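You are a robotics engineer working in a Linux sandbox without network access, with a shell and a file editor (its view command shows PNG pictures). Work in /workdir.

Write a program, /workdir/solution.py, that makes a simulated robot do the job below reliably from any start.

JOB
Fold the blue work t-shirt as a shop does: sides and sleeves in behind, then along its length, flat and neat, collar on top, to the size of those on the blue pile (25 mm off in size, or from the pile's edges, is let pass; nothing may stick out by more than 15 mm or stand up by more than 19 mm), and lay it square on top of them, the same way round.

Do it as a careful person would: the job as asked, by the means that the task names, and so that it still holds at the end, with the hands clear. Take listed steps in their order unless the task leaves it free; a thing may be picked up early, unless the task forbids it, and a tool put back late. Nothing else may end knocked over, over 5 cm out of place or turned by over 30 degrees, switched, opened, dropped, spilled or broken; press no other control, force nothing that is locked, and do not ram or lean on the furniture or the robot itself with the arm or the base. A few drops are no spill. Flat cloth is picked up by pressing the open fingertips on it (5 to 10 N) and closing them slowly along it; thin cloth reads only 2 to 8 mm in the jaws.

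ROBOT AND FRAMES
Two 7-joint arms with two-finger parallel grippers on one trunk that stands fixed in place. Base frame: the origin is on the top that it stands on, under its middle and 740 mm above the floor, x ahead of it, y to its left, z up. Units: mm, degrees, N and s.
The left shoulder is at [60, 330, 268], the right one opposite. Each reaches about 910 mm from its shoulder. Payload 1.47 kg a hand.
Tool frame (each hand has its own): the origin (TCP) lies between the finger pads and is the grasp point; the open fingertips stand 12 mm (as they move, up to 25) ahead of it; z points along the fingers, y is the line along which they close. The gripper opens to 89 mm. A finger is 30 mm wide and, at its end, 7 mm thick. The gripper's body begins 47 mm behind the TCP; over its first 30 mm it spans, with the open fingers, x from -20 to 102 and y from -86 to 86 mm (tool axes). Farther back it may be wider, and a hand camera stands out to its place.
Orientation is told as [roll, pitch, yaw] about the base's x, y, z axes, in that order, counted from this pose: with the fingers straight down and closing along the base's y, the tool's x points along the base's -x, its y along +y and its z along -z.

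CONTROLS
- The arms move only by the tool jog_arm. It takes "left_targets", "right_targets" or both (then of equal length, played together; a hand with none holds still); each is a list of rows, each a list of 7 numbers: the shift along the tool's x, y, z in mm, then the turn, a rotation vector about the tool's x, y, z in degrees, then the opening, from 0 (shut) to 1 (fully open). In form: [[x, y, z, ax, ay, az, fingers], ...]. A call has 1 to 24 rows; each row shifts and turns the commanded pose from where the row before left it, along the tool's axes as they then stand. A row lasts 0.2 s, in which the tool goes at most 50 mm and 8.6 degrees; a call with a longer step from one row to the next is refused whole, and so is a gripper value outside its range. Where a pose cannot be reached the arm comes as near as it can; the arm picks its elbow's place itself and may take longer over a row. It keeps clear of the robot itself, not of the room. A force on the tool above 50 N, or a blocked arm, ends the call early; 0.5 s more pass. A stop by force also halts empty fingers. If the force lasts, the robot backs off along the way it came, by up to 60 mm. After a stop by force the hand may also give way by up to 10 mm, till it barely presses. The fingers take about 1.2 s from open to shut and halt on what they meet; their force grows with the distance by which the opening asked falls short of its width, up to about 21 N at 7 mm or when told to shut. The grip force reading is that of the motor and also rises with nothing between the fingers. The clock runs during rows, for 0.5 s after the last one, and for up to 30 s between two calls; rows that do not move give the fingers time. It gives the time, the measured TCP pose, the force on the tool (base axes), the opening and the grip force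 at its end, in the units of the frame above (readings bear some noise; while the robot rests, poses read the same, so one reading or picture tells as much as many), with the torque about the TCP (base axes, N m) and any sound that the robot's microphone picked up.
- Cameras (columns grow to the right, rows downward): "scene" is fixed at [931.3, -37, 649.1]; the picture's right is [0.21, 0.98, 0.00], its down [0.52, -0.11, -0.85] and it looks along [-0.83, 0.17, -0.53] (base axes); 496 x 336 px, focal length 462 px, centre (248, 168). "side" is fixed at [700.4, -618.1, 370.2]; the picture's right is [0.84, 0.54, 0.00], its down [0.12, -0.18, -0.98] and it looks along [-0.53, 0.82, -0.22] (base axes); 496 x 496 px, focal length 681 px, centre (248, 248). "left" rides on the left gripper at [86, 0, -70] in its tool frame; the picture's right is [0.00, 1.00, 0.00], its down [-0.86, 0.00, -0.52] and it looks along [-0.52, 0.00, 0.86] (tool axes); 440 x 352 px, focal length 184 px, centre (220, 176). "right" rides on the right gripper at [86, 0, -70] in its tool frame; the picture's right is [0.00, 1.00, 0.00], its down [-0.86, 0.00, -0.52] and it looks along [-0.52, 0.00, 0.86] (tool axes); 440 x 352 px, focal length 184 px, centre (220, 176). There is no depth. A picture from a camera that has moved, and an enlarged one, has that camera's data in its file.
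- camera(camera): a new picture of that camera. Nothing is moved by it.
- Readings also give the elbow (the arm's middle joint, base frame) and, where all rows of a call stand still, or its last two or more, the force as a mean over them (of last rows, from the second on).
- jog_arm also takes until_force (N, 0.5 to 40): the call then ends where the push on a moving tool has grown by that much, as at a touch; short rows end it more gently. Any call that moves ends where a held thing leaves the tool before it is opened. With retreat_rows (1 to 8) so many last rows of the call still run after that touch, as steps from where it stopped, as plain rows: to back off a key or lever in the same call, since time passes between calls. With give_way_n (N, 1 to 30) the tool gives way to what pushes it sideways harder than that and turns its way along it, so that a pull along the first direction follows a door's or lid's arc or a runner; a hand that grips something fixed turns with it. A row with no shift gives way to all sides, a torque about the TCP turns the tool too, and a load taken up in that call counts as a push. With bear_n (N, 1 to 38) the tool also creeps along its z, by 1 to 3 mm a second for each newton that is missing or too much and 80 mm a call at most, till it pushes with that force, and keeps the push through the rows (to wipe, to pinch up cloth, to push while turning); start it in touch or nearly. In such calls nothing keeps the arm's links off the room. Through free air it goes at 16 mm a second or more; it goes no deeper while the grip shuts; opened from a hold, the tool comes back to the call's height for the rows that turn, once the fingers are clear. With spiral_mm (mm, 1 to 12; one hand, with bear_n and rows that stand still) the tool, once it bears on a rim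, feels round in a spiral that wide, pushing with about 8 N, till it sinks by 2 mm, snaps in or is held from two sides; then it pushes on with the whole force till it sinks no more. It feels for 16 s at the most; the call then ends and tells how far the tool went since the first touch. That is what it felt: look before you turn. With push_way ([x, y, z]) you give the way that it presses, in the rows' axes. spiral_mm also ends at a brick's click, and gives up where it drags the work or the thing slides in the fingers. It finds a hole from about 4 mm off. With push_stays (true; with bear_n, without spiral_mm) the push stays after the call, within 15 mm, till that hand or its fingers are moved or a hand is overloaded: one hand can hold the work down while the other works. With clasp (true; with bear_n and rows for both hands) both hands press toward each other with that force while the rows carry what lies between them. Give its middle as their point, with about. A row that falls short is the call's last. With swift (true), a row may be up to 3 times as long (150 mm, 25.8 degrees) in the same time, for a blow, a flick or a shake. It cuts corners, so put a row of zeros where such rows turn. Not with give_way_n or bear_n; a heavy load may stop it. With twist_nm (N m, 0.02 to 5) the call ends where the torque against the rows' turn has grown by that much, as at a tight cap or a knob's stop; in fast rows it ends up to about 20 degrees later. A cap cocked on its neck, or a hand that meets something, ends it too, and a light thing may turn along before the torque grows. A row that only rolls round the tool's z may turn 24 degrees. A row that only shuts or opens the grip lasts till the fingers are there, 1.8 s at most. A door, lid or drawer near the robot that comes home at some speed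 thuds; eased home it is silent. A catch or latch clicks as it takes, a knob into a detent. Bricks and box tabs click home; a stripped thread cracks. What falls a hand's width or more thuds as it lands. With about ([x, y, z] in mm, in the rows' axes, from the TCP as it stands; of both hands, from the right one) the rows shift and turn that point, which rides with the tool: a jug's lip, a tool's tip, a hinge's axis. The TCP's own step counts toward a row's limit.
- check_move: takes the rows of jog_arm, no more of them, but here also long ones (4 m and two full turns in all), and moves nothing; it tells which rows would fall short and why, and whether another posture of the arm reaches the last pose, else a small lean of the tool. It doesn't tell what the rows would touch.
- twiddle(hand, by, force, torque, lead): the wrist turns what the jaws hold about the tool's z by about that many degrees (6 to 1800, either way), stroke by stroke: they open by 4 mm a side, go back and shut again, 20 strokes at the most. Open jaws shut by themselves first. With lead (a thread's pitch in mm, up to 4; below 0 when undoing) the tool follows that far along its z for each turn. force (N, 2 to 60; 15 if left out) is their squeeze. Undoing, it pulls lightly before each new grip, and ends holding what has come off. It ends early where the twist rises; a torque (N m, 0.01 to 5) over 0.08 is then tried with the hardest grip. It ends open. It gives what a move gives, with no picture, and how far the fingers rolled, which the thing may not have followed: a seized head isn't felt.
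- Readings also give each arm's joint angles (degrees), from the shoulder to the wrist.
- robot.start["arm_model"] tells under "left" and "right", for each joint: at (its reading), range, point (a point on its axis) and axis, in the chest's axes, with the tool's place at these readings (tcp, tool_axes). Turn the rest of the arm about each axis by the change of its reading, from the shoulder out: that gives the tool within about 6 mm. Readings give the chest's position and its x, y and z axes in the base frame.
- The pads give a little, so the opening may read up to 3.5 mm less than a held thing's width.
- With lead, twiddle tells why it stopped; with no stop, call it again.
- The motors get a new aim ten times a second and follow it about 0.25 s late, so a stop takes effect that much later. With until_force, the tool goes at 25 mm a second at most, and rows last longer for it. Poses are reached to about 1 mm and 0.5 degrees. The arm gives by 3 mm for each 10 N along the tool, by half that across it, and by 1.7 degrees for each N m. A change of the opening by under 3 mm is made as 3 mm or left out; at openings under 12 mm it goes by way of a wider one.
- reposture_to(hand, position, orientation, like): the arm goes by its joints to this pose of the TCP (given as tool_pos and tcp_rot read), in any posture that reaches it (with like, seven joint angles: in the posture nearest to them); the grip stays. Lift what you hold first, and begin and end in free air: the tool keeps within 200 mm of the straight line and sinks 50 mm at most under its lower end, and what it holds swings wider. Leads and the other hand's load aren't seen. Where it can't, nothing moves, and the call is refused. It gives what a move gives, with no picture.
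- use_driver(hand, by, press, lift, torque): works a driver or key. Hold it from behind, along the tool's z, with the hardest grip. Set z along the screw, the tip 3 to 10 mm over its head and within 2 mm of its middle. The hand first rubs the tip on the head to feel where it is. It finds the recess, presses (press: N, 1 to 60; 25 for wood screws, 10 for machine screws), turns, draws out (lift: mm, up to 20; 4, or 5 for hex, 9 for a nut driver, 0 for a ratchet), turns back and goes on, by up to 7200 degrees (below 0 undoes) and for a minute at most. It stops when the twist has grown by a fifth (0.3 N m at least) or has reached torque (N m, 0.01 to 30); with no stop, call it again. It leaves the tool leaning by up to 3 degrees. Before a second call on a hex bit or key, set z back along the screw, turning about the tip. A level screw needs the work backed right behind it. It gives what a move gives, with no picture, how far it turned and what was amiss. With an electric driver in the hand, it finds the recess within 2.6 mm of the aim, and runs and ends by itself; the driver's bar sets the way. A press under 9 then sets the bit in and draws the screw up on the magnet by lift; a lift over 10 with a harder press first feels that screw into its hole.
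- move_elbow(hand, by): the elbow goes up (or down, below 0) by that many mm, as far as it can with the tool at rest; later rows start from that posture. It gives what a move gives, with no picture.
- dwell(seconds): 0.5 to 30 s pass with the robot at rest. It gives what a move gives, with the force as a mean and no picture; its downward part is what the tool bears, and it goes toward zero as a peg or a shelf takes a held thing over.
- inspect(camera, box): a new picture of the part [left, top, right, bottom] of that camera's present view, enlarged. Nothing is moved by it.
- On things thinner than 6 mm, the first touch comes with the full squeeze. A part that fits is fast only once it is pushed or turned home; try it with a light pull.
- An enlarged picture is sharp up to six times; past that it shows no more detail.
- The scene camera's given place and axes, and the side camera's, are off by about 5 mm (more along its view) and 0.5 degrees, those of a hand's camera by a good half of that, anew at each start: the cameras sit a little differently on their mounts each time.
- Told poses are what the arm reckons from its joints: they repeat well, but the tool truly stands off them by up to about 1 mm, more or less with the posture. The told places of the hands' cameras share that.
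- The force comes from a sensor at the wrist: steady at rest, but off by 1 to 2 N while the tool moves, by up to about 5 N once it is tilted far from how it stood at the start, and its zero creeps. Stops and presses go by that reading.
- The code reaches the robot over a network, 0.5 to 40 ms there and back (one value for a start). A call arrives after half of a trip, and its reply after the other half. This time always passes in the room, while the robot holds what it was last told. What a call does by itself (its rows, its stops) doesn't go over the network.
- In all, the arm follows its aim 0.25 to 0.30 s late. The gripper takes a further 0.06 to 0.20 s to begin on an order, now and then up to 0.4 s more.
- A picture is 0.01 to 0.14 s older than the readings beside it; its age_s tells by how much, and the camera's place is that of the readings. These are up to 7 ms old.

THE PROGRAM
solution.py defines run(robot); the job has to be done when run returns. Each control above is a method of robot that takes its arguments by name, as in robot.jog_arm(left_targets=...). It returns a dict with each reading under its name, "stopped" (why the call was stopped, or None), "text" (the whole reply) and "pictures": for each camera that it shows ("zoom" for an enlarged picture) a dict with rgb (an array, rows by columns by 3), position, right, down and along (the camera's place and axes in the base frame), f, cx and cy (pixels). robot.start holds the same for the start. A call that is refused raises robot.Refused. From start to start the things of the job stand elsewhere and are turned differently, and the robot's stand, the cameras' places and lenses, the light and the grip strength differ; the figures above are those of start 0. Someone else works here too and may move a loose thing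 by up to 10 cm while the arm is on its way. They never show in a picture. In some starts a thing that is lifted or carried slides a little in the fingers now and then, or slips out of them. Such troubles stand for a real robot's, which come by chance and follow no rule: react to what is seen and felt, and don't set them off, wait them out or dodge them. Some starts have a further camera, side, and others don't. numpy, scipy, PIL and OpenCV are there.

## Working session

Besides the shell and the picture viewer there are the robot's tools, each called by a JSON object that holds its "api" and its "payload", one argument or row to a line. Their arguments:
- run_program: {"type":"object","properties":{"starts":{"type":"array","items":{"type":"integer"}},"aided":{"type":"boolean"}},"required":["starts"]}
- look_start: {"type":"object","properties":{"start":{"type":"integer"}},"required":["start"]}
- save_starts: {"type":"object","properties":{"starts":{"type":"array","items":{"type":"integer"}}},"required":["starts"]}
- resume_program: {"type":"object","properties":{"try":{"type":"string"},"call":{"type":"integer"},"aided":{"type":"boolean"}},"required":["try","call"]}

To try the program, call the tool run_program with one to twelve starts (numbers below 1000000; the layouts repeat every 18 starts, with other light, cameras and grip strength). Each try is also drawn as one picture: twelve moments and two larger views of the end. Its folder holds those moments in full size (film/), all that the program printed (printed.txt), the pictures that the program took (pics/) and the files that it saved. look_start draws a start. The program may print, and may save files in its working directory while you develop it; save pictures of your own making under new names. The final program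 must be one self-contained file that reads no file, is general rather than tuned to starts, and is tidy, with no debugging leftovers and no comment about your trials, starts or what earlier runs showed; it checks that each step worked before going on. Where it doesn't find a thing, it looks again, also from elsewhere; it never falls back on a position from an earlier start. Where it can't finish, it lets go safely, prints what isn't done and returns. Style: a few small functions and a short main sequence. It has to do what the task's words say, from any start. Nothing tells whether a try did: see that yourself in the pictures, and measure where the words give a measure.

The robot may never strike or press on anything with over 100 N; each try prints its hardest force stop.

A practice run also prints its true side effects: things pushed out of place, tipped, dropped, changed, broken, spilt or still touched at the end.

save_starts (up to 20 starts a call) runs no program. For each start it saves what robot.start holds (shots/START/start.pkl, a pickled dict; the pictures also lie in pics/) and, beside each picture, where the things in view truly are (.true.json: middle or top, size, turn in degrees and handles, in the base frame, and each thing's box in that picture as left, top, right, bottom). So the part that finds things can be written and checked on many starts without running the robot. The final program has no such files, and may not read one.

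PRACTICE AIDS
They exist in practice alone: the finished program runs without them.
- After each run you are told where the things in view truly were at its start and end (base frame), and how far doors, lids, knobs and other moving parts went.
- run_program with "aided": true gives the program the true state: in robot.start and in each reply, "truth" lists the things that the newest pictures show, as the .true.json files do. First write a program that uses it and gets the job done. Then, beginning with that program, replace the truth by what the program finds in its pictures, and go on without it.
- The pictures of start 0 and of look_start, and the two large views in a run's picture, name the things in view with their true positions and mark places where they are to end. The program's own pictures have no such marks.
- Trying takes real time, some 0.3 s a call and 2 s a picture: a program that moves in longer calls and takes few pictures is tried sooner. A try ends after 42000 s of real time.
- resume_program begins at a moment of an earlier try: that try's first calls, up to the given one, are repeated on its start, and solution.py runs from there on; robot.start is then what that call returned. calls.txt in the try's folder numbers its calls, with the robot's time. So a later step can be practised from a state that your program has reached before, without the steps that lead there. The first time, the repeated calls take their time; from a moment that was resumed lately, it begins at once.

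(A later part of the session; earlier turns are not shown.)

```bash
cd /workdir/dev; ls; ls src; cat mk.sh; wc -l src/*.py; cat src/main.py
```

```text
ab.py
bc.py
conv18.py
corners.py
dap.py
dap2.py
e1.py
e2.py
e3.py
fake.py
fake2.py
fin.py
fitctl.py
hc.py
hm.py
jw.py
keys.py
lc.py
lg.sh
lib.py
m_left.png
m_right.png
m_scene.png
me.py
mk.sh
mont.py
o.png
o1.png
o2.png
o3.png
reach.py
scan.py
show.sh
sp.py
src
st.py
t1.py
t2.py
tn.py
tv.py
v.py
wd.py
core.py
core_old.py
dev.py
exp1.py
expD.py
expE.py
main.py
main_021.py
main_022.py
main_023.py
main_024.py
main_025.py
main_facedown.py
main_faceup.py
probe.py
see.py
var.py
wrap.py
wrap_facedown.py
wrap_faceup.py
#!/bin/bash
cd /workdir/dev; cat "$@" > ../solution.py; python3 -m py_compile ../solution.py && wc -l ../solution.py; rm -rf ../__pycache__
   157 src/core.py
   157 src/core_old.py
    62 src/dev.py
   164 src/exp1.py
    58 src/expD.py
    46 src/expE.py
   700 src/main.py
   624 src/main_021.py
   624 src/main_022.py
   661 src/main_023.py
   658 src/main_024.py
   692 src/main_025.py
   659 src/main_facedown.py
   593 src/main_faceup.py
    31 src/probe.py
    38 src/see.py
     3 src/var.py
   114 src/wrap.py
    98 src/wrap_facedown.py
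    92 src/wrap_faceup.py
  6231 total
"""Folds the blue t-shirt as a shop does and lays it on the blue pile.

The shirt is drawn flat over the bench's front edge, face up. Each side is lifted along its fold line and laid
down on its own sleeve. The strip is then lifted across its middle and draped onto the pile, collar on top.
All places are in bench coordinates: u along the bench, v toward the wall, z up from its top.
"""
from contextlib import suppress

import cv2
import numpy as np
from scipy import ndimage
from scipy.spatial.transform import Rotation

HANDS = ('left', 'right')
BENCH = Rotation.from_euler('z', 45, degrees=True).as_matrix()   # the bench's axes in the base frame
DOWN = np.diag([-1., 1., -1.])
BASE = {'left': np.array([276., 191.]), 'right': np.array([-191., -276.])}
PLACES = np.dstack(np.meshgrid(np.arange(-200., 1060, 2), np.arange(-354., 260, 2)))   # the top, every 2 mm
CAMERA = np.array([86., 0., -70.])   # a hand's camera in its tool frame
TIP = 25          # how far the shut fingertips stand ahead of the TCP
PILE_TOP = 39
CLOTH_TOP = 8
LEAN = 48         # the right hand's lean along the last fold, which lets it reach the pile
SIDE = 240        # from the shirt's middle to its side seams
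SLEEVE = 345      # and to its sleeves' ends
TWO_LAYERS, FOUR_LAYERS = 3.25, 5.4   # the least that the jaws read on so much cloth
V = dict(flap=112, width=(242, 251), over=(35, 50), near=66, far=64, hang=2, longer=17, bias=0, pats='ie')


class Trouble(Exception):
    """A step did not work."""


class Missed(Trouble):
    """A step did not get hold of the cloth, and can be begun again."""


# ---------------------------------------------------------------- geometry

def unit(degrees):
    return np.array([np.cos(np.radians(degrees)), np.sin(np.radians(degrees))])


def heading(way):
    return np.degrees(np.arctan2(way[1], way[0]))


def wrap(degrees):
    return (degrees + 180) % 360 - 180


def facing(yaw, lean=(0, 0)):
    """Tool axes: fingers down with the camera toward yaw, then leant by so many degrees toward u and v."""
    tilt = Rotation.from_rotvec([lean[1], -lean[0], 0], degrees=True)
    return (tilt * Rotation.from_euler('z', yaw + 180, degrees=True)).as_matrix() @ DOWN


def tips_at(place, height, axes, opening=None):
    """The pose that has the fingertips at a place and height."""
    return np.array([*place, height], float) - TIP * axes[:, 2], axes, opening


def apart(pose, other):
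    """How far two poses are from each other, with a degree counted as a millimetre."""
    return np.linalg.norm(pose[0] - other[0]) + np.degrees(Rotation.from_matrix(pose[1].T @ other[1]).magnitude())


def waypoints(now, ways, step):
    """Each hand's straight way through its poses, cut into rows that the hands play together."""
    paths = {hand: [now[hand]] for hand in ways}
    for goals in zip(*ways.values()):
        legs = {}
        for hand, goal in zip(ways, goals):
            first = paths[hand][-1]
            position, axes, opening = [old if new is None else new for old, new in zip(first, goal)]
            legs[hand] = first, position - first[0], Rotation.from_matrix(first[1].T @ axes).as_rotvec(True), opening
        count = max(max(1, np.linalg.norm(shift) / step, np.linalg.norm(turn) / 8.4) for _, shift, turn, _ in legs.values())
        for hand, ((position, axes, opening), shift, turn, final) in legs.items():
            paths[hand] += [(position + share * shift, axes @ Rotation.from_rotvec(share * turn, True).as_matrix(),
                             np.interp(share, [0, 1], [opening, final]))
                            for share in np.linspace(0, 1, int(np.ceil(count - 1e-6)) + 1)[1:]]
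    return paths


def rows_along(path):
    return [[*(axes.T @ (goal[0] - position)), *Rotation.from_matrix(axes.T @ goal[1]).as_rotvec(True), goal[2]]
            for (position, axes, _), goal in zip(path, path[1:])]


def overreach(hand, pose):
    """By how much a pose lies beyond the stretched arm."""
    fingers = pose[1][:, 2]
    wrist = pose[0] - 269 * fingers - [*BASE[hand], 268]
    along = wrist @ fingers
    return np.hypot(along, np.linalg.norm(wrist - along * fingers) - 76) - 625


def back_lean(hand, place, way):
    """The lean against `way` that keeps a wrist off its own shoulder, with the fingertips at a place."""
    for lean in range(4, 26):
        if np.linalg.norm(place + (269 + TIP) * unit(lean)[1] * unit(way) - BASE[hand]) > 220:
            break
    return -lean * unit(way)


# ---------------------------------------------------------------- the arms

class Chain:
    """One arm's kinematics."""

    def __init__(self, start, hand):
        model, chest = start['arm_model'][hand], np.array(start['chest position'])
        self.at = np.array(model['at'])
        self.points = (model['point'] + chest) @ BENCH
        self.axes = np.array(model['axis']) @ BENCH
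        self.tcp = (model['tcp'] + chest) @ BENCH
        self.tool = BENCH.T @ np.array(model['tool_axes']).T

    def forward(self, angles):
        """The tool's position and axes, and each joint's point and axis."""
        turn, shift, points, axes = np.eye(3), np.zeros(3), [], []
        for point, axis, angle in zip(self.points, self.axes, np.radians(angles - self.at)):
            points.append(turn @ point + shift)
            axes.append(turn @ axis)
            turn = turn @ cv2.Rodrigues(axis * angle)[0]
            shift = points[-1] - turn @ point
        return turn @ self.tcp + shift, turn @ self.tool, np.array(points), np.array(axes)

    def solve(self, position, tool, angles):
        """Joint angles for a pose, with the third joint left as given."""
        angles, free = np.array(angles, float), np.arange(7) != 2
        for _ in range(80):
            at, turn, points, axes = self.forward(angles)
            error = np.r_[(position - at) / 250, cv2.Rodrigues(tool @ turn.T)[0].ravel()]
            jacobian = np.vstack([np.cross(axes, at - points).T / 250, axes.T]) * free
            change = np.degrees(jacobian.T @ np.linalg.solve(jacobian @ jacobian.T + 0.002 * np.eye(6), error))
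            angles += change / max(1, np.abs(change).max() / 15)
            if np.abs(change).max() < 0.05:
                break
        return angles


class Arms:
    """The robot's controls in bench coordinates. A pose is (position, axes, opening); None keeps a part."""

    def __init__(self, robot):
        self.robot = robot
        self.state = robot.start
        self.opening = {hand: 1. for hand in HANDS}
        self.chain = {hand: Chain(robot.start, hand) for hand in HANDS}

    def call(self, control, **arguments):
        reply = getattr(self.robot, control)(**arguments)
        if 'left_tool_pos' in reply:
            self.state = reply
        return reply

    def pose(self, hand):
        turn = Rotation.from_euler('xyz', self.state[hand + '_tcp_rot'], degrees=True).as_matrix()
        return BENCH.T @ self.state[hand + '_tool_pos'], BENCH.T @ turn @ DOWN, self.opening[hand]

    def tips(self, hand):
        position, axes, _ = self.pose(hand)
        return position + TIP * axes[:, 2]

    def holds(self, hand, thickness=1.5):
        return self.opening[hand] == 0 and self.state[hand + '_gripper_width'] > thickness

    def play(self, rows, **options):
        """Plays rows for one hand or both, and tells whether they ran to their end."""
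        reply = self.call('jog_arm', **{hand + '_targets': np.array(rows[hand], float).tolist() for hand in rows}, **options)
        self.opening.update({hand: rows[hand][-1][6] for hand in rows})
        if reply['stopped'] and 'left the tool' not in reply['stopped']:
            raise Trouble(reply['stopped'])
        return not reply['stopped'] and 'short by' not in reply['text']

    def move(self, step=48, **ways):
        """Takes the hands through their lists of poses together, passing by any that are just out of reach."""
        while any(ways.values()):
            paths = waypoints({hand: self.pose(hand) for hand in ways}, ways, step)
            played = min(24, len(next(iter(paths.values()))) - 1)
            if not self.play({hand: rows_along(path[:played + 1]) for hand, path in paths.items()}):
                misses = [max(apart(self.pose(hand), paths[hand][row + 1]) for hand in ways) for row in range(played)]
                if min(misses) > 45:
                    raise Missed('a hand cannot get to where it is needed')
                played = 1 + int(np.argmin(misses))
            ways = {hand: path[played + 1:] for hand, path in paths.items()}

    def set_fingers(self, hands, opening):
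        self.play({hand: [[0, 0, 0, 0, 0, 0, opening]] for hand in hands})

    def reposture(self, hand, pose, swivel=0):
        """Goes to a pose by the joints, ending with the elbow up and the wrist unwound."""
        position, axes = pose[:2]
        bearing = heading(position[:2] - BASE[hand])
        side = -1 if hand == 'left' else 1
        roll = wrap(bearing - heading(axes[:, 1]) - 90)
        guess = [side * (bearing + 45) - swivel, 0, swivel, 110, 0, 60, side * roll]
        try:
            reply = self.call('reposture_to', hand=hand, position=(BENCH @ position).tolist(),
                              orientation=Rotation.from_matrix(BENCH @ axes @ DOWN).as_euler('xyz', degrees=True).tolist(),
                              like=self.chain[hand].solve(position, axes, guess).tolist())
        except self.robot.Refused:
            return self.move(**{hand: [(position, axes, None)]})
        if reply['stopped']:
            raise Trouble(reply['stopped'])

    def top_view(self, hand, level):
        """The colour that a hand's camera sees at each of PLACES, for what lies at that level; black out of view."""
        picture = self.call('camera', camera=hand)['pictures'][hand]
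        rays = np.dstack([PLACES, np.full(PLACES.shape[:2], level)]) @ BENCH.T - picture['position']
        scale = picture['f'] / np.maximum(rays @ picture['along'], 1)
        column = picture['cx'] - 0.5 + scale * (rays @ picture['right'])
        row = picture['cy'] - 0.5 + scale * (rays @ picture['down'])
        above_fingers = picture['rgb'][:int(picture['cy']) + 32].astype(np.float32) + 1
        return cv2.remap(above_fingers, column.astype(np.float32), row.astype(np.float32), cv2.INTER_LINEAR)

    def look(self, hand, place, height, level):
        """A top view from right above a place."""
        yaw = {'left': -75, 'right': 100}[hand]
        axes = facing(yaw, 31 * unit(yaw))
        self.reposture(hand, (np.array([*place, height]) - axes @ CAMERA, axes))
        return self.top_view(hand, level)


# ---------------------------------------------------------------- seeing

def is_blue(colours):
    red, blue = colours[..., 0], colours[..., 2]
    return blue - red > 0.16 * (blue + red + 40)


def largest(mask):
    """The largest patch of a mask, with its holes filled."""
    labels, _ = ndimage.label(ndimage.binary_opening(mask, iterations=2))
    return ndimage.binary_fill_holes(labels == 1 + np.argmax(np.bincount(labels.ravel(), minlength=2)[1:]))


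class Shape:
    """A patch seen from above, measured from an origin: along `way`, toward its collar, and across, to the left."""

    def __init__(self, mask, origin=None, way=0):
        self.mask, self.points, self.origin, self.way = mask, PLACES[mask], origin, way

    def at(self, along, across):
        return self.origin + along * unit(self.way) + across * unit(self.way + 90)

    def local(self, places):
        return (places - self.origin) @ unit(self.way), (places - self.origin) @ unit(self.way + 90)

    @staticmethod
    def outermost(sign, values, others, lanes):
        found = [(sign * values[np.abs(others - lane) < 3]).max(initial=-np.inf) for lane in np.ravel(lanes)]
        if not np.isfinite(found).all():
            raise Trouble('the cloth does not have the outline that it should')
        return sign * np.reshape(found, np.shape(lanes))

    def end(self, sign, across):
        """How far along it the collar end (1) or the other end (-1) lies."""
        return self.outermost(sign, *self.local(self.points), across)

    def side(self, sign, along):
        """How far across it the left (1) or the right (-1) edge lies."""
        return self.outermost(sign, *self.local(self.points)[::-1], along)

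    def edge(self, sign, first, last):
        """How far across it a stretch of the left (1) or the right (-1) edge lies."""
        return np.median(self.side(sign, np.linspace(first, last, 21)))

    def align(self, signs, first, last):
        """Turns `way` to run with a stretch of one edge or both."""
        along = np.linspace(first, last, 25)
        edges = [np.column_stack([along, self.side(sign, along)]).astype(np.float32) for sign in signs]
        self.way += np.mean([heading(cv2.fitLine(edge, cv2.DIST_HUBER, 2, 0.01, 0.001)[:2, 0]) for edge in edges])


class Pile(Shape):
    """The pile, measured from its middle. Once its size is known, the far side and the folded end place it."""

    def __init__(self, colours, known):
        super().__init__(largest(is_blue(colours) & (PLACES[..., 0] > 415)), way=90)
        if len(self.points) < 15000:
            raise Trouble('the pile is not in view')
        self.origin = self.points[self.points[:, 0] > self.points[:, 0].max() - 260].mean(0)
        for _ in range(2):
            self.align([-1], -100, 80)
        far_way = self.way
        if known:
            self.way += known.flare
        else:
            self.align([-1, 1], -120, 80)
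        self.flare = self.way - far_way
        far = self.edge(-1, -120, 80)
        fold = np.median(self.end(-1, far + np.arange(40, 200, 10)))
        collar = self.end(1, far + np.arange(20, 200, 4))
        self.width = known.width if known else self.edge(1, -120, 80) - far
        self.length = known.length if known else collar.max() - fold
< truncated lines 384-498 >
...ns[-2::-1] + [first], step)
        raise Missed('the cloth slipped out of the fingers')


def release(arms, away=(0, 0), opening=0.3):
    """Opens the fingers and draws them off the cloth."""
    arms.set_fingers(HANDS, opening)
    drawn = {hand: arms.pose(hand)[0] - 35 * arms.pose(hand)[1][:, 2] for hand in HANDS}
    arms.move(**{hand: [(drawn[hand], None, None), (drawn[hand] + [*away, 60], None, None)] for hand in HANDS})


def pat(arms, places, yaw):
    """Pats the cloth on the pile flat with the open fingertips, at each of the places."""
    poses = []
    for place in places:
        lean = next((lean for lean in range(0, 40, 2)
                     if overreach('left', tips_at(place, PILE_TOP + 73, facing(yaw, lean * unit(yaw)))) < -10), 40)
        low = 8 + 15 * unit(lean)[1]
        poses += [tips_at(place, PILE_TOP + height, facing(yaw, lean * unit(yaw)), 0.55) for height in (68, low, low, 68)]
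    arms.reposture('left', poses[0])
    arms.move(left=poses)


def abreast(right, way, span, height, left_axes, right_axes, rise=0):
    """A station with the right fingertips at a place and the left ones a span from there."""
    return {'left': tips_at(right + span * unit(way), height + rise, left_axes),
            'right': tips_at(right, height, right_axes)}


def astride(right, height, way, span, lean, kink=0, tilt=0):
    """A station with a fold running from the right fingertips to the left ones. The right hand leans along it."""
    line = Rotation.from_euler('ZY', [way, -tilt], degrees=True).as_matrix()
    left = np.array([*right, height]) + span * line[:, 0]
    swung = Rotation.from_euler('z', kink, degrees=True).as_matrix()
    poses = [tips_at(left[:2], left[2], line @ facing(0, (more, 0))) for more in range(0, 40, 2)]
    return {'left': next((pose for pose in poses if overreach('left', pose) < -10), poses[-1]),
            'right': tips_at(right, height + 12 * unit(lean)[1], swung @ line @ facing(0, (lean, 0)))}


# ---------------------------------------------------------------- the steps

def push_pile(arms, pile, travel, turn=0):
    """Slides the pile sideways, toward the right arm or (below 0) away from it, and turns it by pushing off centre."""
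    sign = np.sign(travel)
    along = np.clip(14400 * np.radians(turn) / travel, -100, 100)
    turn = np.degrees(along * travel / 14400)
    pile.pushed += travel, turn

    def pusher(share, gap, height, lean):
        way = pile.way + share * turn
        middle = pile.origin + share * travel * unit(pile.way + 90 + share * turn / 2)
        inward = way + sign * 90
        place = middle + along * unit(way) - (pile.width / 2 + 22 + gap + max(-lean, 0) / 2) * unit(inward)
        return tips_at(place, height + 15 * abs(unit(lean)[1]), facing(inward + 180, lean * unit(inward)), 0.7)
    lean = next((lean for lean in range(15, -40, -2) if overreach('left', pusher(0, 25, 0, lean)) < -5), -40)
    arms.reposture('left', pusher(0, 25, 130, lean))
    arms.move(30, left=[pusher(0, 25, 100, lean), pusher(0, 25, 0, lean)])
    arms.move(12, left=[pusher(share, 0, 0, lean) for share in (0, 0.5, 1)])
    arms.move(30, left=[pusher(1, 25, 10, lean)])
    arms.move(left=[pusher(1, 25, 140, lean)])


def crowding(pile):
    """How far the pile reaches into the room that the open shirt needs."""
    return pile.width / 2 + 5 - pile.local(np.array([[625, -280], [600, -40]]))[1].min()


def make_room(arms, _, pile):
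    push_pile(arms, pile, -crowding(pile) - 10, max(pile.askew(), 0))


def spread(arms, heap, pile):
    """Hangs the shirt by a sleeve and a hem corner beyond the bench's edge and draws it in flat, face up."""
    sleeve, hem, way = heap_corners(heap)
    crowded = np.clip(230 - np.linalg.norm(sleeve - BASE['right']), 0, 90) / 4
    spot = {'left': (sleeve, facing(way - 21, -crowded * unit(way - 21)))}
    arms.reposture('right', tips_at((80, -480), 275, facing(0)))
    approach(arms, spot, heap, pile, {'left': 20})
    pinch(arms, spot, 0.4, TWO_LAYERS, 7)
    arms.move(left=[tips_at(sleeve + 20, 100, facing(way - 36, -crowded * unit(way - 21))),
                    tips_at((max(sleeve[0], 0) + 200, min(sleeve[1] + 40, -110)), 200, facing(-75, (0, 10)))])
    arms.move(right=[tips_at(hem + (-40, -60), 140, facing(way + 44), 0.4)])
    pinch(arms, {'right': (hem, facing(way + 44))}, 0.4, TWO_LAYERS, 7)

    def station(right, way, span, height, left_yaw, right_yaw, out=0):
        right = np.array(right)
        return abreast(right, way, span, height, facing(left_yaw, (0, -out)),
                       facing(right_yaw, back_lean('right', right, 0) - (0, out)))
    lift(arms, [{'left': tips_at((400, -240), 355, facing(-77, (0, -15))),
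                 'right': tips_at((80, -320), 275, facing(15, (0, -15)))},
                station((25, -448), 0, 425, 430, -70, -20, 35)])
    arms.reposture('left', station((25, -448), 0, 535, 430, -66, -20, 35)['left'], 30)
    carry(arms, [station((10, -403), 3, 535, 175, -62, -25, 15), station((-15, -283), 11, 535, 65, -52, 0),
                 station((-45, -173), 16, 535, 35, -35, 10),
                 abreast(np.array([-87, -67]), 18, 525, 12, facing(-15, (-17, 0)), facing(0, (-8, 0)))])
    release(arms, (20, -10))


def fold_side(arms, shirt, pile, sign, lines, ends):
    """Lifts a side along its fold line, so that it hangs down, and draws the line out with the side trailing beneath.

    `lines` tells how far across the shirt the line lies at the hem and at the shoulder, `ends` where these go.
    """
    hems = [shirt.at(shirt.end(-1, lines[0] - 15 * sign) + inset, lines[0]) for inset in range(20, 120, 5)]
    hem = next((hem for hem in hems if np.linalg.norm(hem - BASE['right']) > 120), hems[-1])
    shoulder = shirt.at(shirt.end(1, lines[1]) - 20, lines[1])
    span, way = np.linalg.norm(shoulder - hem), heading(shoulder - hem)
    spots = {'right': (hem, facing(way, back_lean('right', hem, way))), 'left': (shoulder, facing(way))}
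    approach(arms, spots, shirt, pile, {'left': 25, 'right': 0})
    pinch(arms, spots, 0.45, TWO_LAYERS)

    starts, ends = np.array([hem, shoulder]), ends(hem, shoulder)
    outward = unit(way + 90 * sign)
    sleeve = SLEEVE - sign * lines[1]
    flap = SIDE - sign * lines[0]
    tops = np.array([0.55 * flap + 0.45 * sleeve, sleeve]) + 15

    def station(places, heights, tension, lean, ahead=0):
        right, way = places[0] + ahead * unit(heading(places[1] - places[0])), heading(places[1] - places[0])
        left = right + np.sqrt((span + tension) ** 2 - (heights[1] - heights[0]) ** 2) * unit(way)
        left_lean = -lean * outward + back_lean('left', left + 5 * lean * outward, way)
        right_lean = -(sign < 0) * lean * outward + back_lean('right', right + (sign < 0) * 5 * lean * outward, way)
        return {'left': tips_at(left, heights[1], facing(way, left_lean)),
                'right': tips_at(right, heights[0], facing(way - (sign > 0) * lean / 3, right_lean))}

    def slope(heights, lean, ahead, rise=0):
        heights = np.array(heights, float)
        return station(starts + np.outer(10 - heights, outward), heights + rise, 30, lean, ahead)
    lift(arms, [station(starts - 25 * outward, (60, 60), 15, 0, 3), slope(tops, 6, 3, 45)])
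    carry(arms, [slope((flap - 25, sleeve - 35), 10, 3), slope((45, 50), 20, 1.5),
                 station(0.4 * starts + 0.6 * ends, (20, 20), 21, 20), station(ends, (7, 7), 4, 20)])
    release(arms)


def fold_wall_side(arms, shirt, pile):
    """The side is folded in farther than it is to stay, since the later steps roll part of it out again."""
    lines = np.array([shirt.edge(1, -400, -250) - V['flap'], 100])
    fold_side(arms, shirt, pile, 1, lines, lambda *_: np.array([[-85, -70], [513, -23]]))


def fold_front_side(arms, shirt, pile):
    """The strip is left along the bench's edge, with its collar short of where the pile is to come."""
    edges = shirt.edge(1, -420, -200), shirt.edge(1, 40, 110)
    shift = np.outer(V['over'], unit(shirt.way - 90)) - (np.clip(shirt.points[:, 0].max() - 572, 0, 25), 0)
    fold_side(arms, shirt, pile, -1, edges - np.array(V['width']), lambda *ends: np.maximum(ends + shift, (-92, -338)))


def drape(pile, span):
    """Stations that unroll the hanging shirt from the pile's collar end to its folded end."""
    end, across = 20 - pile.length / 2, span / 2 + (V['far'] - V['near']) / 2 + V['bias']
    choices = [(lean, 0) for lean in range(LEAN, 69, 2)] + [(68, tilt) for tilt in range(1, 12)]
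    stations = []
    for along, height in ((150, 355), (145, 296), (20, 172), (end + 75, 80), (end + 28, 36), (end, 17)):
        right = pile.at(along, across)
        kink = np.clip(heading(right - BASE['right']) - pile.way + 90, -1, 1)
        options = [astride(right, PILE_TOP + height, pile.way - 90, span, lean, kink * min(lean - LEAN, 8), tilt)
                   for lean, tilt in choices]
        stations.append(next((option for option in options if overreach('right', option['right']) < -3), options[-1]))
    return stations


def room(shirt, pile):
    """How much nearer to the right arm the shirt lets the pile come."""
    along, across = pile.local(shirt.points)
    gaps = across - pile.width / 2 - np.radians(pile.askew()) * along
    return gaps[np.abs(along) < pile.length / 2 + 20].min(initial=150) - 12


def bring_pile(arms, shirt, pile):
    push_pile(arms, pile, room(shirt, pile), pile.askew())


def lay_on_pile(arms, shirt, pile):
    """Lifts the strip across its middle, so that both halves hang down, and drapes it onto the pile."""
    hem, shoulders = ((shirt.edge(1, *stretch) + shirt.edge(-1, *stretch)) / 2 for stretch in ((-440, -380), (50, 110)))
    shirt.way += heading((490, shoulders - hem))
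    fold = shirt.end(1, np.arange(-100, 100, 4)).max() - pile.length - V['longer']
    wall, front = (shirt.edge(sign, fold - 30, fold + 30) for sign in (1, -1))
    if shirt.at(fold, front)[1] < PLACES[..., 1].min() + 6:   # the edge lies out of view, beyond the bench's
        front = min(front, wall - 258)
    span, way = wall - front - V['near'] - V['far'], shirt.way - 90
    right = shirt.at(fold, wall - V['near'])
    spots = {'right': (right, facing(way, LEAN * unit(way))), 'left': (right + span * unit(way), facing(way))}
    arms.reposture('left', tips_at((540, -200), 200, facing(way)), -50)
    approach(arms, spots, shirt, pile, {'left': 0, 'right': 10}, 70)
    pinch(arms, spots, 0.7, FOUR_LAYERS)

    span += V['hang']
    first, *rest = drape(pile, span)
    lift(arms, [astride(right + (5, -5), 50, way + 3, span, LEAN), astride(right + (20, -15), 130, way + 16, span, LEAN),
                astride(right + (70, -10), 260, way + 35, span, LEAN), astride((400, -130), 400, -10, span, LEAN)], 40)
    if not carry(arms, [astride((500, -40), 400, 5, span, LEAN + 4), first], 40):
        raise Trouble('the shirt slipped out of the fingers on its way to the pile')
    carry(arms, rest, 36)
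    arms.set_fingers(HANDS, 0.3)
    back, aside = unit(pile.way + 180), unit(pile.way + 90)
    arms.move(**{hand: [(arms.pose(hand)[0] + [*(25 * back + 10 * aside), 12], None, None),
                          (arms.pose(hand)[0] + [*(35 * back + 40 * aside), 90], None, None)] for hand in HANDS})
    arms.move(right=[tips_at((350, -300), 220, facing(0, (40, 0)))])


def flatten(arms, pile):
    alongs = np.linspace(125, -160, 7)
    for kind in V['pats']:
        if kind in 'io':
            out = 96 if kind == 'o' else 78
            pat(arms, [pile.at(along, across) for k, across in enumerate((0, out, -out)) for along in alongs[::(-1) ** k]], pile.way - 180)
        if kind in 'ef':
            ends = (100, 75, 5, -20, -90, -115, -145) if kind == 'e' else (88, 40, -7, -55, -103, -135)
            pat(arms, [pile.at(along, sign * (122 + along / 20)) for sign in (1, -1) for along in ends[::sign]], pile.way - 90)


# ---------------------------------------------------------------- the job

def next_step(shirt, pile):
    """What has to be done next, by how the shirt and the pile lie."""
    if is_heap(shirt):
        return make_room if crowding(pile) > 5 else spread
    lanes = np.linspace(-400, 100, 26)
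    wall, front = shirt.side(1, lanes), shirt.side(-1, lanes)
    if np.median(wall) > 180:
        return fold_wall_side
    if wall.min() < 60 or wall.max() > 180:
        raise Trouble("the shirt's side toward the wall is not folded straight")
    if np.percentile(wall - front, 90) > 297:
        return fold_front_side
    return bring_pile if room(shirt, pile) > 12 else lay_on_pile


def let_go(arms):
    """Puts down what the hands hold and takes them clear."""
    with suppress(Trouble):
        arms.move(**{hand: [tips_at(np.clip(arms.tips(hand)[:2], (-60, -300), (900, -100)), 70, arms.pose(hand)[1])]
                     for hand in HANDS if arms.holds(hand)})
    release(arms)


def fold_and_lay(arms):
    """Looks and does the next step, till the shirt is on the pile. A step that has not worked comes up again."""
    pile, tried = None, []
    while True:
        pile = find_pile(arms, pile)
        shirt = find_shirt(arms, pile)
        step = next_step(shirt, pile)
        tried.append(step)
        if tried.count(step) > 3:
            raise Trouble(f'the step {step.__name__} does not succeed')
        try:
            step(arms, shirt, pile)
            if step is lay_on_pile:
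                return pile
        except Missed:
            let_go(arms)


def see_stack(arms, pile):
    """The outline of the pile with the shirt on it, along and across the pile, and the middle and way of the print."""
    colours = arms.look('left', pile.at(120, 0), 500, PILE_TOP + 12)
    mask = largest(is_blue(colours) & pile.covers(PLACES, 250))
    if mask.sum() < 15000:
        raise Trouble('the pile is not in view')
    return np.array(pile.local(PLACES[mask])), *find_print(colours, mask)


def put_pile_back(arms, pile, outline):
    """Undoes the robot's own pushes, as far as they matter."""
    travel, turn = -pile.pushed
    if abs(travel) > 25:
        push_pile(arms, pile, travel, turn)
        if abs(see_stack(arms, pile)[0][1].mean() - outline[1].mean() - travel) > 35:
            raise Trouble('the pile is not back in its place')


def run(robot):
    arms = Arms(robot)
    try:
        pile = fold_and_lay(arms)
        flatten(arms, pile)
        outline, middle, way = see_stack(arms, pile)
        overhang = (np.abs(outline).max(1) - (pile.length / 2, pile.width / 2)).max()
        if overhang > 25:
            print(f"Not done: the shirt overhangs the pile's edge by {overhang:.0f} mm")
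        if middle is None or pile.local(middle)[0] < -40 or abs(wrap(2 * (way - pile.way))) > 30:
            print('Not done: the shirt does not lie face up and square with the pile')
        put_pile_back(arms, pile, outline)
    except (Trouble, robot.Refused) as trouble:
        print('Not done:', trouble)
        with suppress(Trouble, robot.Refused):
            let_go(arms)
```

```bash
cd /workdir/dev; sed -n 255,420p src/main.py
```

```text
            raise Trouble('the cloth does not have the outline that it should')
        return sign * np.reshape(found, np.shape(lanes))

    def end(self, sign, across):
        """How far along it the collar end (1) or the other end (-1) lies."""
        return self.outermost(sign, *self.local(self.points), across)

    def side(self, sign, along):
        """How far across it the left (1) or the right (-1) edge lies."""
        return self.outermost(sign, *self.local(self.points)[::-1], along)

    def edge(self, sign, first, last):
        """How far across it a stretch of the left (1) or the right (-1) edge lies."""
        return np.median(self.side(sign, np.linspace(first, last, 21)))

    def align(self, signs, first, last):
        """Turns `way` to run with a stretch of one edge or both."""
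        along = np.linspace(first, last, 25)
        edges = [np.column_stack([along, self.side(sign, along)]).astype(np.float32) for sign in signs]
        self.way += np.mean([heading(cv2.fitLine(edge, cv2.DIST_HUBER, 2, 0.01, 0.001)[:2, 0]) for edge in edges])


class Pile(Shape):
    """The pile, measured from its middle. Once its size is known, the far side and the folded end place it."""

    def __init__(self, colours, known):
        super().__init__(largest(is_blue(colours) & (PLACES[..., 0] > 415)), way=90)
        if len(self.points) < 15000:
            raise Trouble('the pile is not in view')
        self.origin = self.points[self.points[:, 0] > self.points[:, 0].max() - 260].mean(0)
        for _ in range(2):
            self.align([-1], -100, 80)
        far_way = self.way
        if known:
            self.way += known.flare
        else:
            self.align([-1, 1], -120, 80)
        self.flare = self.way - far_way
        far = self.edge(-1, -120, 80)
        fold = np.median(self.end(-1, far + np.arange(40, 200, 10)))
        collar = self.end(1, far + np.arange(20, 200, 4))
        self.width = known.width if known else self.edge(1, -120, 80) - far
        self.length = known.length if known else collar.max() - fold
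        self.origin = self.at(fold + self.length / 2, far + self.width / 2)
        self.pushed = known.pushed if known else np.zeros(2)   # how far the robot has slid and turned it
        if not (240 < self.width < 310 and 310 < self.length < 390 and abs(collar.max() - fold - self.length) < 20):
            raise Trouble('the pile is not in view')
        if collar[0] > collar.max() - 8:
            raise Trouble("the pile's collars do not face the wall")

    def covers(self, places, margin):
        along, across = self.local(places)
        return (np.abs(along) < self.length / 2 + 30) & (across < self.width / 2 + margin) & (across > -self.width)

    def askew(self):
        """The turn that sets it broadside to the right arm."""
        return heading(self.origin - BASE['right']) + 88 - self.way


def find_print(colours, mask):
    """The middle of the lettering on the chest and the way across it, if all of it shows."""
    letters = ndimage.binary_erosion(mask, iterations=6) & ~is_blue(colours)
    points = PLACES[largest(ndimage.binary_dilation(letters, iterations=6)) & letters]
    if len(points) > 40:
        across = heading(np.linalg.eigh(np.cov(points.T))[1][:, 1]) % 180
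        first, last = np.percentile(points @ unit(across), [1, 99])
        if 120 < last - first < 200:
            return points.mean(0) + ((first + last) / 2 - points.mean(0) @ unit(across)) * unit(across), across - 90
    return None, 0


def find_pile(arms, known=None):
    for place in ((770, 60), (720, 0), (810, 110)):
        try:
            return Pile(arms.look('left', place, 500, PILE_TOP - 4), known)
        except Trouble as trouble:
            reason = trouble
    raise reason


def is_heap(shirt):
    return np.ptp(shirt.points, axis=0).max() < 630


def find_shirt(arms, pile):
    """The shirt on the bench. Unless it is a heap, it is measured from its print and along its edge on the wall's side."""
    for shift in ((0, 0), (50, 25), (-30, -25)):
        collar_end = arms.look('left', np.add((560, 80), shift), 440, CLOTH_TOP)
        hem_end = arms.look('right', np.add((200, -295), shift), 440, CLOTH_TOP)
        colours = np.where(PLACES[..., :1] > 310, collar_end, hem_end)
        mask = largest(is_blue(colours) & ~pile.covers(PLACES, 8))
        shirt = Shape(mask, *find_print(colours, mask))
        if mask.sum() > 15000 and is_heap(shirt):
            return shirt
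        if shirt.origin is not None and shirt.end(-1, 0) < -440:
            for _ in range(2):
                shirt.align([1], -400, 0 if shirt.side(1, -280) < 180 else -160)
            return shirt
    raise Trouble('the shirt is not seen as a heap, nor lying open with its print up')


def heap_corners(heap):
    """Where to pinch the sleeve, farthest from the heap's point, and the hem corner beside it; and the heap's way."""
    hull = cv2.convexHull(heap.points.astype(np.float32))[:, 0]
    chords = np.linalg.norm(hull[:, None] - hull, axis=2)
    ends = hull[list(np.unravel_index(chords.argmax(), chords.shape))]
    sleeve, point = sorted(ends, key=lambda end: np.linalg.norm(end - heap.points.mean(0)))
    way = heading(point - sleeve)
    beside = heap.points[(heap.points - sleeve) @ unit(way - 90) > 70]
    if not (480 < chords.max() < 620 and abs(way) < 50 and len(beside)):
        raise Trouble('no sleeve and hem corner lie free')
    hem = beside[np.argmax(beside @ unit(way - 135))]

    def inside(corner, radius):
        return heap.points[np.linalg.norm(heap.points - corner, axis=1) < radius].mean(0)
    return inside(sleeve, 60) + 6 * unit(way + 90), inside(hem, 42) + 3 * unit(way + 90), way


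# ---------------------------------------------------------------- handling cloth

def approach(arms, spots, shirt, pile, swivels, height=120):
    """Brings the hands over their spots, given as (place, axes), and makes sure that the shirt still lies as seen."""
    for hand, (place, axes) in spots.items():
        arms.reposture(hand, tips_at(place, height, axes), swivels[hand])
    for hand, (place, _) in spots.items():
        colours = arms.top_view(hand, CLOTH_TOP)
        near = (np.linalg.norm(PLACES - place, axis=-1) < 90) & (colours.min(-1) >= 1) & ~pile.covers(PLACES, 20)
        if np.mean(is_blue(colours)[near] != shirt.mask[near]) > 0.2:
            raise Missed('the shirt has been moved')


def pinch(arms, spots, opening, thickness, force=9):
    """Presses the open fingertips on the cloth and closes them along it, wider if they miss some of its layers."""
    for wider in (opening, opening + 0.1, opening + 0.2):
        arms.move(step=30, **{hand: [tips_at(place, 60, axes, wider), tips_at(place, 5 + 15 * abs(axes[2, 0]), axes)]
                              for hand, (place, axes) in spots.items()})
        closing = [[0, 0, 0, 0, 0, 0, now] for now in np.linspace(wider, 0, round(wider * 10))]
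        arms.play({hand: closing for hand in spots}, bear_n=force)
        spots = {hand: spot for hand, spot in spots.items() if not arms.holds(hand, thickness)}
        if not spots:
            return
        if wider < opening + 0.15:
            arms.set_fingers(spots, 0.25)
    if not all(arms.holds(hand) for hand in spots):
        raise Missed('the cloth was not caught')


def carry(arms, stations, step=48):
    """Takes the cloth through stations, each a pose for either hand, and tells whether both hands still hold it."""
    arms.move(step, **{hand: [station[hand] for station in stations] for hand in HANDS})
    return all(arms.holds(hand) for hand in HANDS)


def lift(arms, stations, step=48):
    """Carries the cloth up through stations, and puts it back down if a hand loses it."""
    first = {hand: arms.pose(hand) for hand in HANDS}
    if not carry(arms, stations, step):
        carry(arms, stations[-2::-1] + [first], step)
        raise Missed('the cloth slipped out of the fingers')


def release(arms, away=(0, 0), opening=0.3):
    """Opens the fingers and draws them off the cloth."""
    arms.set_fingers(HANDS, opening)
    drawn = {hand: arms.pose(hand)[0] - 35 * arms.pose(hand)[1][:, 2] for hand in HANDS}
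    arms.move(**{hand: [(drawn[hand], None, None), (drawn[hand] + [*away, 60], None, None)] for hand in HANDS})
```

```bash
cd /workdir/dev; cat src/wrap.py src/var.py; cat tn.py; cat fake2.py | head -120
```

```text
# ---------------------------------------------------------------- development logging
import time as _time, pickle as _pickle
def UV(p): return (BENCH.T@np.array([*p[:3]] if len(p)>2 else [*p,0],float))
def _work(rep):
    w=[x for x in rep.get('truth') or [] if 'work' in x['name']]
    return w[0] if w else None
_A=Arms
class Arms(_A):
    tag=''
    def __init__(s,robot):
        if 'arm_model' not in robot.start: print('no arm model')
        super().__init__(robot); s.t0=_time.time(); s.n=0; s.real=type(robot).__name__!='Fake'
        s.opening={h:(0. if s.state[h+'_gripper_width']<11 else min(1,s.state[h+'_gripper_width']/88.9)) for h in HANDS}
        globals()['_arms']=s
    def log(s,*a):
        if s.real:
            with open('log.txt','a') as f: print(*a,file=f)
        elif s.robot.verbose: print('   #',*a) if not str(a[0])[:1].isdigit() and 'pic' not in str(a[0]) else None
    def call(s,control,**kw):
        try: r=super().call(control,**kw)
        except s.robot.Refused as e:
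            s.log('REFUSED',control,str(e)[:300]); raise
        s.n+=1
        if control in('camera','inspect'):
            w=_work(r); f=[x for x in r.get('truth') or [] if 'folded' in x['name']]
            s.log('   pic',s.n,kw['camera'],*( [[UV(c).round().astype(int).tolist() for c in w['own_corners']+[w['neck']]],'top',w['top_z']] if w else []),*[f"pile{UV(x['centre']).round().astype(int).tolist()}/{x['yaw']-45:.0f}" for x in f])
        else:
            l=s.state
            s.log(f"{s.n} {s.tag} t{l['time']} r{_time.time()-s.t0:.0f}",*[f"|{h[0]} {s.tips(h).round().astype(int).tolist()} F{UV(l[h+'_wrist_force']).round(1).tolist()} w{l[h+'_gripper_width']} q{np.round(l[h+'_joint angles']).astype(int).tolist()}" for h in HANDS], r.get('stopped') or '', r.get('text','')[r.get('text','').find('short')-80:][:200].replace('\n',' ') if 'short' in r.get('text','') else '')
        return r
def _tagged(name):
    f=globals()[name]
    def g(arms,*a,**k):
        old=arms.tag; arms.tag=name
        if not arms.real: arms.robot.tag=name; arms.robot.before(name,*a)
        try: r=f(arms,*a,**k)
        except Trouble as t: arms.log('TROUBLE',name,t); raise
        if not arms.real: arms.robot.after(name,*a); arms.robot.tag=old
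        arms.tag=old
        if name=='find_pile':
            arms.log('PILE',r.origin.round(1),round(r.way-90,1),round(r.width),round(r.length))
            if not a or a[0] is None: _vary(arms,r); arms.home=r
        if name=='push_pile': arms.log('PUSH',np.round(a[1:]))
        if name in STEREO:
            arms.reposture('left',tips_at((750,-100),250,facing(-20)))
            stereo(arms,np.array([250.,-200]),0,0,name[5:9] if name[1]=='o' else 'pat','right',[((u,v),100 if u<200 else 70) for u,v in ((-20,-150),(0,-280),(140,-290),(130,-140),(280,-130),(290,-280),(440,-270),(430,-120),(540,-190))])
        return r
    g.__name__=name; globals()[name]=g
for _n in 'find_pile find_shirt spread fold_wall_side fold_front_side push_pile lay_on_pile let_go flatten see_stack'.split(): _tagged(_n)
STEREO=[]
_carry=carry
def carry(arms,stations,step=48):
    try: return _carry(arms,stations,step)
    finally:
        if arms.tag in SNAP: snap(arms)
_shots=[]
def stereo(arms,centre,rot,base,tag,hand,views):
    Z=[]; old=arms.tag; arms.tag='stereo'
    if not arms.real: arms.robot.tag='stereo'
    for i,(c,yaw) in enumerate(views):
        axes=facing(yaw,31*unit(yaw))
        pose=(np.array([*(c-45*unit(yaw)),base+310])-axes@CAMERA,axes,1)
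        if i==0: arms.reposture(hand,pose); arms.move(**{hand:[pose]})
        else: arms.move(**{hand:[pose]})
        if arms.real:
            r=arms.call('inspect',camera=hand,box=[60,10,380,266]); Z.append({k:np.array(v) for k,v in r['pictures']['zoom'].items()})
    if arms.real:
        w=_work(r); f=[x for x in r.get('truth') or [] if 'folded' in x['name']]
        if base>0: centre=centre-5*unit(rot+90)
        if f and base>0: centre,rot=UV(f[0]['centre'])[:2],f[0]['yaw']-45
        _shots.append(dict(tag=tag,centre=centre,rot=rot,base=base,Z=Z,work=w)); _pickle.dump(_shots,open('stereo.pkl','wb'))
    arms.tag=old
def snap(arms):
    if arms.real:
        for c in ('scene','side'):
            try: arms.call('camera',camera=c)
            except arms.robot.Refused: pass
_back=put_pile_back
def put_pile_back(arms,pile,outline):
    arms.log('OUTLINE',outline.min(1).round(),outline.max(1).round(),'pushed',pile.pushed.round())
    t,a=-pile.pushed*(abs(pile.pushed[0])>25)
    try: return _back(arms,pile,outline)
    finally:
        pile.origin=pile.origin+t*unit(pile.way+90+a/2); pile.way+=a
        views=[(pile.at(a,c),-60) for a,c in ((130,70),(130,-70),(10,-70),(10,70),(-100,70),(-100,-70))]
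        stereo(arms,pile.origin,pile.way-90,39,'end','left',views)
_next=next_step
def next_step(shirt,pile):
    r=_next(shirt,pile)
    if not is_heap(shirt):
        al=np.array([-440,-300,-170,-60,40,110])
        _arms.log('SHIRT',shirt.origin.round(),round(shirt.way,1),'W',shirt.side(1,al).round(),'F',shirt.side(-1,al).round(),'umax',shirt.points[:,0].max(),'room',round(room(shirt,pile)),r.__name__)
    return r
_flatten=flatten
def flatten(arms,pile):
    views=[(pile.at(a,c),-60) for a,c in ((130,70),(130,-70),(10,-70),(10,70),(-100,70),(-100,-70))]
    if V.get('laid',0): stereo(arms,pile.origin,pile.way-90,39,'laid','left',views)
    _flatten(arms,pile)
_LAY={0:(699,-64,0),1:(771,-83,9),2:(785,-115,2),3:(797,-101,2),4:(713,-97,3),5:(784,-33,-9),6:(794,-86,18),7:(785,-112,-6),8:(783,-107,-1),9:(801,-135,5),10:(776,-104,-9),11:(769,-88,-6),12:(784,-108,-12),13:(794,-46,-2),14:(776,-94,2),15:(776,-54,1),16:(690,-65,16),17:(769,-37,0)}
def _vary(arms,pile):
    d={k:np.linalg.norm([*(pile.origin-p[:2]),3*(pile.way-90-p[2])]) for k,p in _LAY.items()}; k=min(d,key=d.get)
    if d[k]>12: k=12
    V.update(VAR.get(k,{})); arms.log('LAYOUT',k,V)
SNAP=[]; VAR={}

_drape=drape
def drape(pile,span):
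    S=_drape(pile,span); _arms.log('DRAPE span',round(span),[(round(np.degrees(np.arccos(-s['right'][1][2,2]))),round(overreach('right',s['right']))) for s in S]); return S
_pat=pat
def pat(arms,places,yaw):
    if not getattr(arms,'patted',0): arms.patted=1; arms.reposture('left',tips_at(np.mean(places,0),250,facing(-80))); arms.call('camera',camera='left')
    _pat(arms,places,yaw); arms.reposture('left',tips_at(np.mean(places,0),250,facing(-80))); arms.call('camera',camera='left')
SNAP=[]
VAR={6:dict(pats='oe'),7:dict(pats='ief'),8:dict(pats='ei'),9:dict(pats='ie',flap=122),10:dict(pats='oe'),11:dict(pats='ef'),12:dict(pats='ief',flap=102),
13:dict(pats='ei'),14:dict(pats='oe',flap=122),15:dict(pats='ie'),16:dict(pats='ef',flap=102),17:dict(pats='ie')}
"""tn.py runs: tension of the fold line at the top of the lift against span, and the sag after B"""
import sys,glob,re,numpy as np
R=[]
for run in map(int,sys.argv[1].split(',')):
  for r in sorted(glob.glob(f'/workdir/runs/{run:03d}_*'),key=lambda r:int(r.split('start')[-1])):
    o={};sag=None;K=None
    for l in open(r+'/log.txt'):
        m=re.search(r'(\[\[.*\]\]) top',l)
        if m: K=np.array(eval(m[1]))
        m=re.match(r'SHIRT \[(.*?)\] (\S+) W \[(.*?)\] F \[(.*?)\].* fold_front_side$',l)
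        if m: W=np.array(m[3].split(),float); sag=W[0]+(W[5]-W[0])*.49-W[2]; slv=K[3,1]-float(m[1].split()[1])
        m=re.search(r'(fold_\w+_side) .*\|l (\[.*?\]) F(\[.*?\]) w([\d.]+) .*\|r (\[.*?\]) F(\[.*?\]) w([\d.]+) ',l)
        if m and float(m[4])<12 and float(m[7])<12:
            L,Fl,Rr,Fr=(np.array(eval(m[i]),float) for i in (2,3,5,6)); d=np.linalg.norm(L-Rr); e=(L-Rr)/d
            q=o.setdefault(m[1],[]); 
            if L[2]>200: q+=[d,(Fr-Fl)@e/2,float(m[4]),float(m[7])]
            elif len(q)<2: q[:]=[d]
    if sag is not None and len(o.get('fold_front_side',[]))>3: R.append((o['fold_wall_side'],o['fold_front_side'],sag,slv,r.split('start')[-1]))
for b,c,sag,slv,s in sorted(R): print(s,f"B span {b[0]:.0f} pulled {b[1]:.0f} T {b[2]:.1f} w {b[3]},{b[4]} sag {sag:.0f} sleeve {slv:.0f} | C span {c[0]:.0f} pulled {c[1]:.0f} T {c[2]:.1f} w {c[3]},{c[4]}")
"""fake robot with drawn pictures"""
from fake import *
from v import PILES,cv2
import fake
def U(d): return np.array([np.cos(np.radians(d)),np.sin(np.radians(d))])
def put(poly,o,w): return np.array([o+a*U(w)+b*U(w+90) for a,b in poly])
HEAP=[(0,0),(45,88),(110,95),(105,130),(150,140),(175,185),(400,75),(545,10),(535,-20),(300,-105),(155,-125),(118,-112),(140,-75)]
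def shirt(l,r):
    def half(h): return [(-485,232),(-105,232),(-100,300),(20,350),(145,138),(170,90),(187,80),(165,30)] if h is None else [(-485,h),(145,h+8),(170,90),(187,80),(165,30)]
    return half(l)+[(a,-b) for a,b in half(r)[::-1]]
PILE=[(-175,137),(125,137),(150,110),(175,75),(160,0),(175,-75),(150,-110),(125,-137),(-175,-137)]
TEXT=[(-8,-80),(8,-80),(8,80),(-8,80)]
class Fake(fake.Fake):
    put=staticmethod(put); shirt=staticmethod(shirt); TEXT=TEXT
    def __init__(s,n,verbose=True,pile=None):
        super().__init__(n,verbose); u,v,r=pile or PILES.get(n,(780,-40,0)); s.pile=[np.array([u,v],float),r+90]
        t=[x for x in s.start['truth'] if 'work' in x['name']][0]
        ref=np.array([[306,-102],[327,81],[339,0],[133,-120],[102,93],[444,310]],float); cur=np.array([c[:2] for c in t['own_corners']]+[t['neck'][:2],t['corners'][0][:2]])
        A=ref-ref.mean(0); Bm=cur-cur.mean(0); th=np.arctan2((A[:,0]*Bm[:,1]-A[:,1]*Bm[:,0]).sum(),(A*Bm).sum()); M=np.array([[np.cos(th),-np.sin(th)],[np.sin(th),np.cos(th)]])
        s.cloth=put(HEAP,UV(M@([146,-130]-ref.mean(0))+cur.mean(0)),np.degrees(th)+10.5); s.text=None; s.rel=None
    def jog_arm(s,**kw):
        if s.g['right']==0 and kw.get('right_targets') and kw['right_targets'][0][6]>0:
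            s.rel={h:UV((lambda p,R:p+25*R[:,2])(*s.k[h].fk(s.q[h])[:2])) for h in s.k}
        return super().jog_arm(**kw)
    def before(s,name,*a): pass
    def after(s,name,*a):
        if name=='spread': s.w=8; s.o=s.rel['right']+468*U(8)-225*U(98); s.cloth=put(shirt(None,None),s.o,s.w); s.text=put(TEXT,s.o,s.w)
        elif name=='fold_wall_side': s.w=5; s.o=s.rel['right']+472*U(5)-100*U(95); s.cloth=put(shirt(110,None),s.o,s.w); s.text=put(TEXT,s.o,s.w)
        elif name=='fold_front_side': s.o=s.o-48*U(95)+8*U(5); s.w=3.5; s.cloth=put(shirt(124,134),s.o,s.w); s.text=put(TEXT,s.o,s.w)
        elif name=='push_pile':
            al=np.clip(14400*np.radians(a[2])/a[1],-100,100); t=np.degrees(al*a[1]/14400); s.pile=[s.pile[0]+a[1]*U(s.pile[1]+90+t/2),s.pile[1]+t]
        elif name=='lay_on_pile': s.cloth=None; s.text=None
    def camera(s,camera):
        from lib import project,W
        r=super().camera(camera); p=r['pictures'][camera]
        if camera in s.k:
            U_,V_=np.meshgrid(np.arange(440)+.5,np.arange(352)+.5)
            from lib import backproject
            im=np.full((352,440,3),150,np.uint8)
            for poly,z,col in ((s.cloth,5,(70,110,170)),(s.text,5,(230,230,230)),(put(PILE,*s.pile),36,(70,110,170))):
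                if poly is None: continue
                m=np.zeros((1000,1600),np.uint8); cv2.fillPoly(m,[np.int32(poly+[400,500])],1)
                P=UV(backproject(p,np.dstack([U_,V_]),z)); k=cv2.remap(m,np.float32(P[...,0]+400),np.float32(P[...,1]+500),cv2.INTER_NEAREST)>0
                im[k&((P[...,1]>-362))]=col
            p['rgb']=im
        return r
if __name__=='__main__':
    for n in map(int,sys.argv[2:]):
        G={}; exec(open('/workdir/solution.py').read(),G)
        f=Fake(n,int(sys.argv[1])); print('start',n)
        try: G['run'](f)
        except Exception as e:
            import traceback; traceback.print_exc()
        print(round(f.t),f.worst)
```

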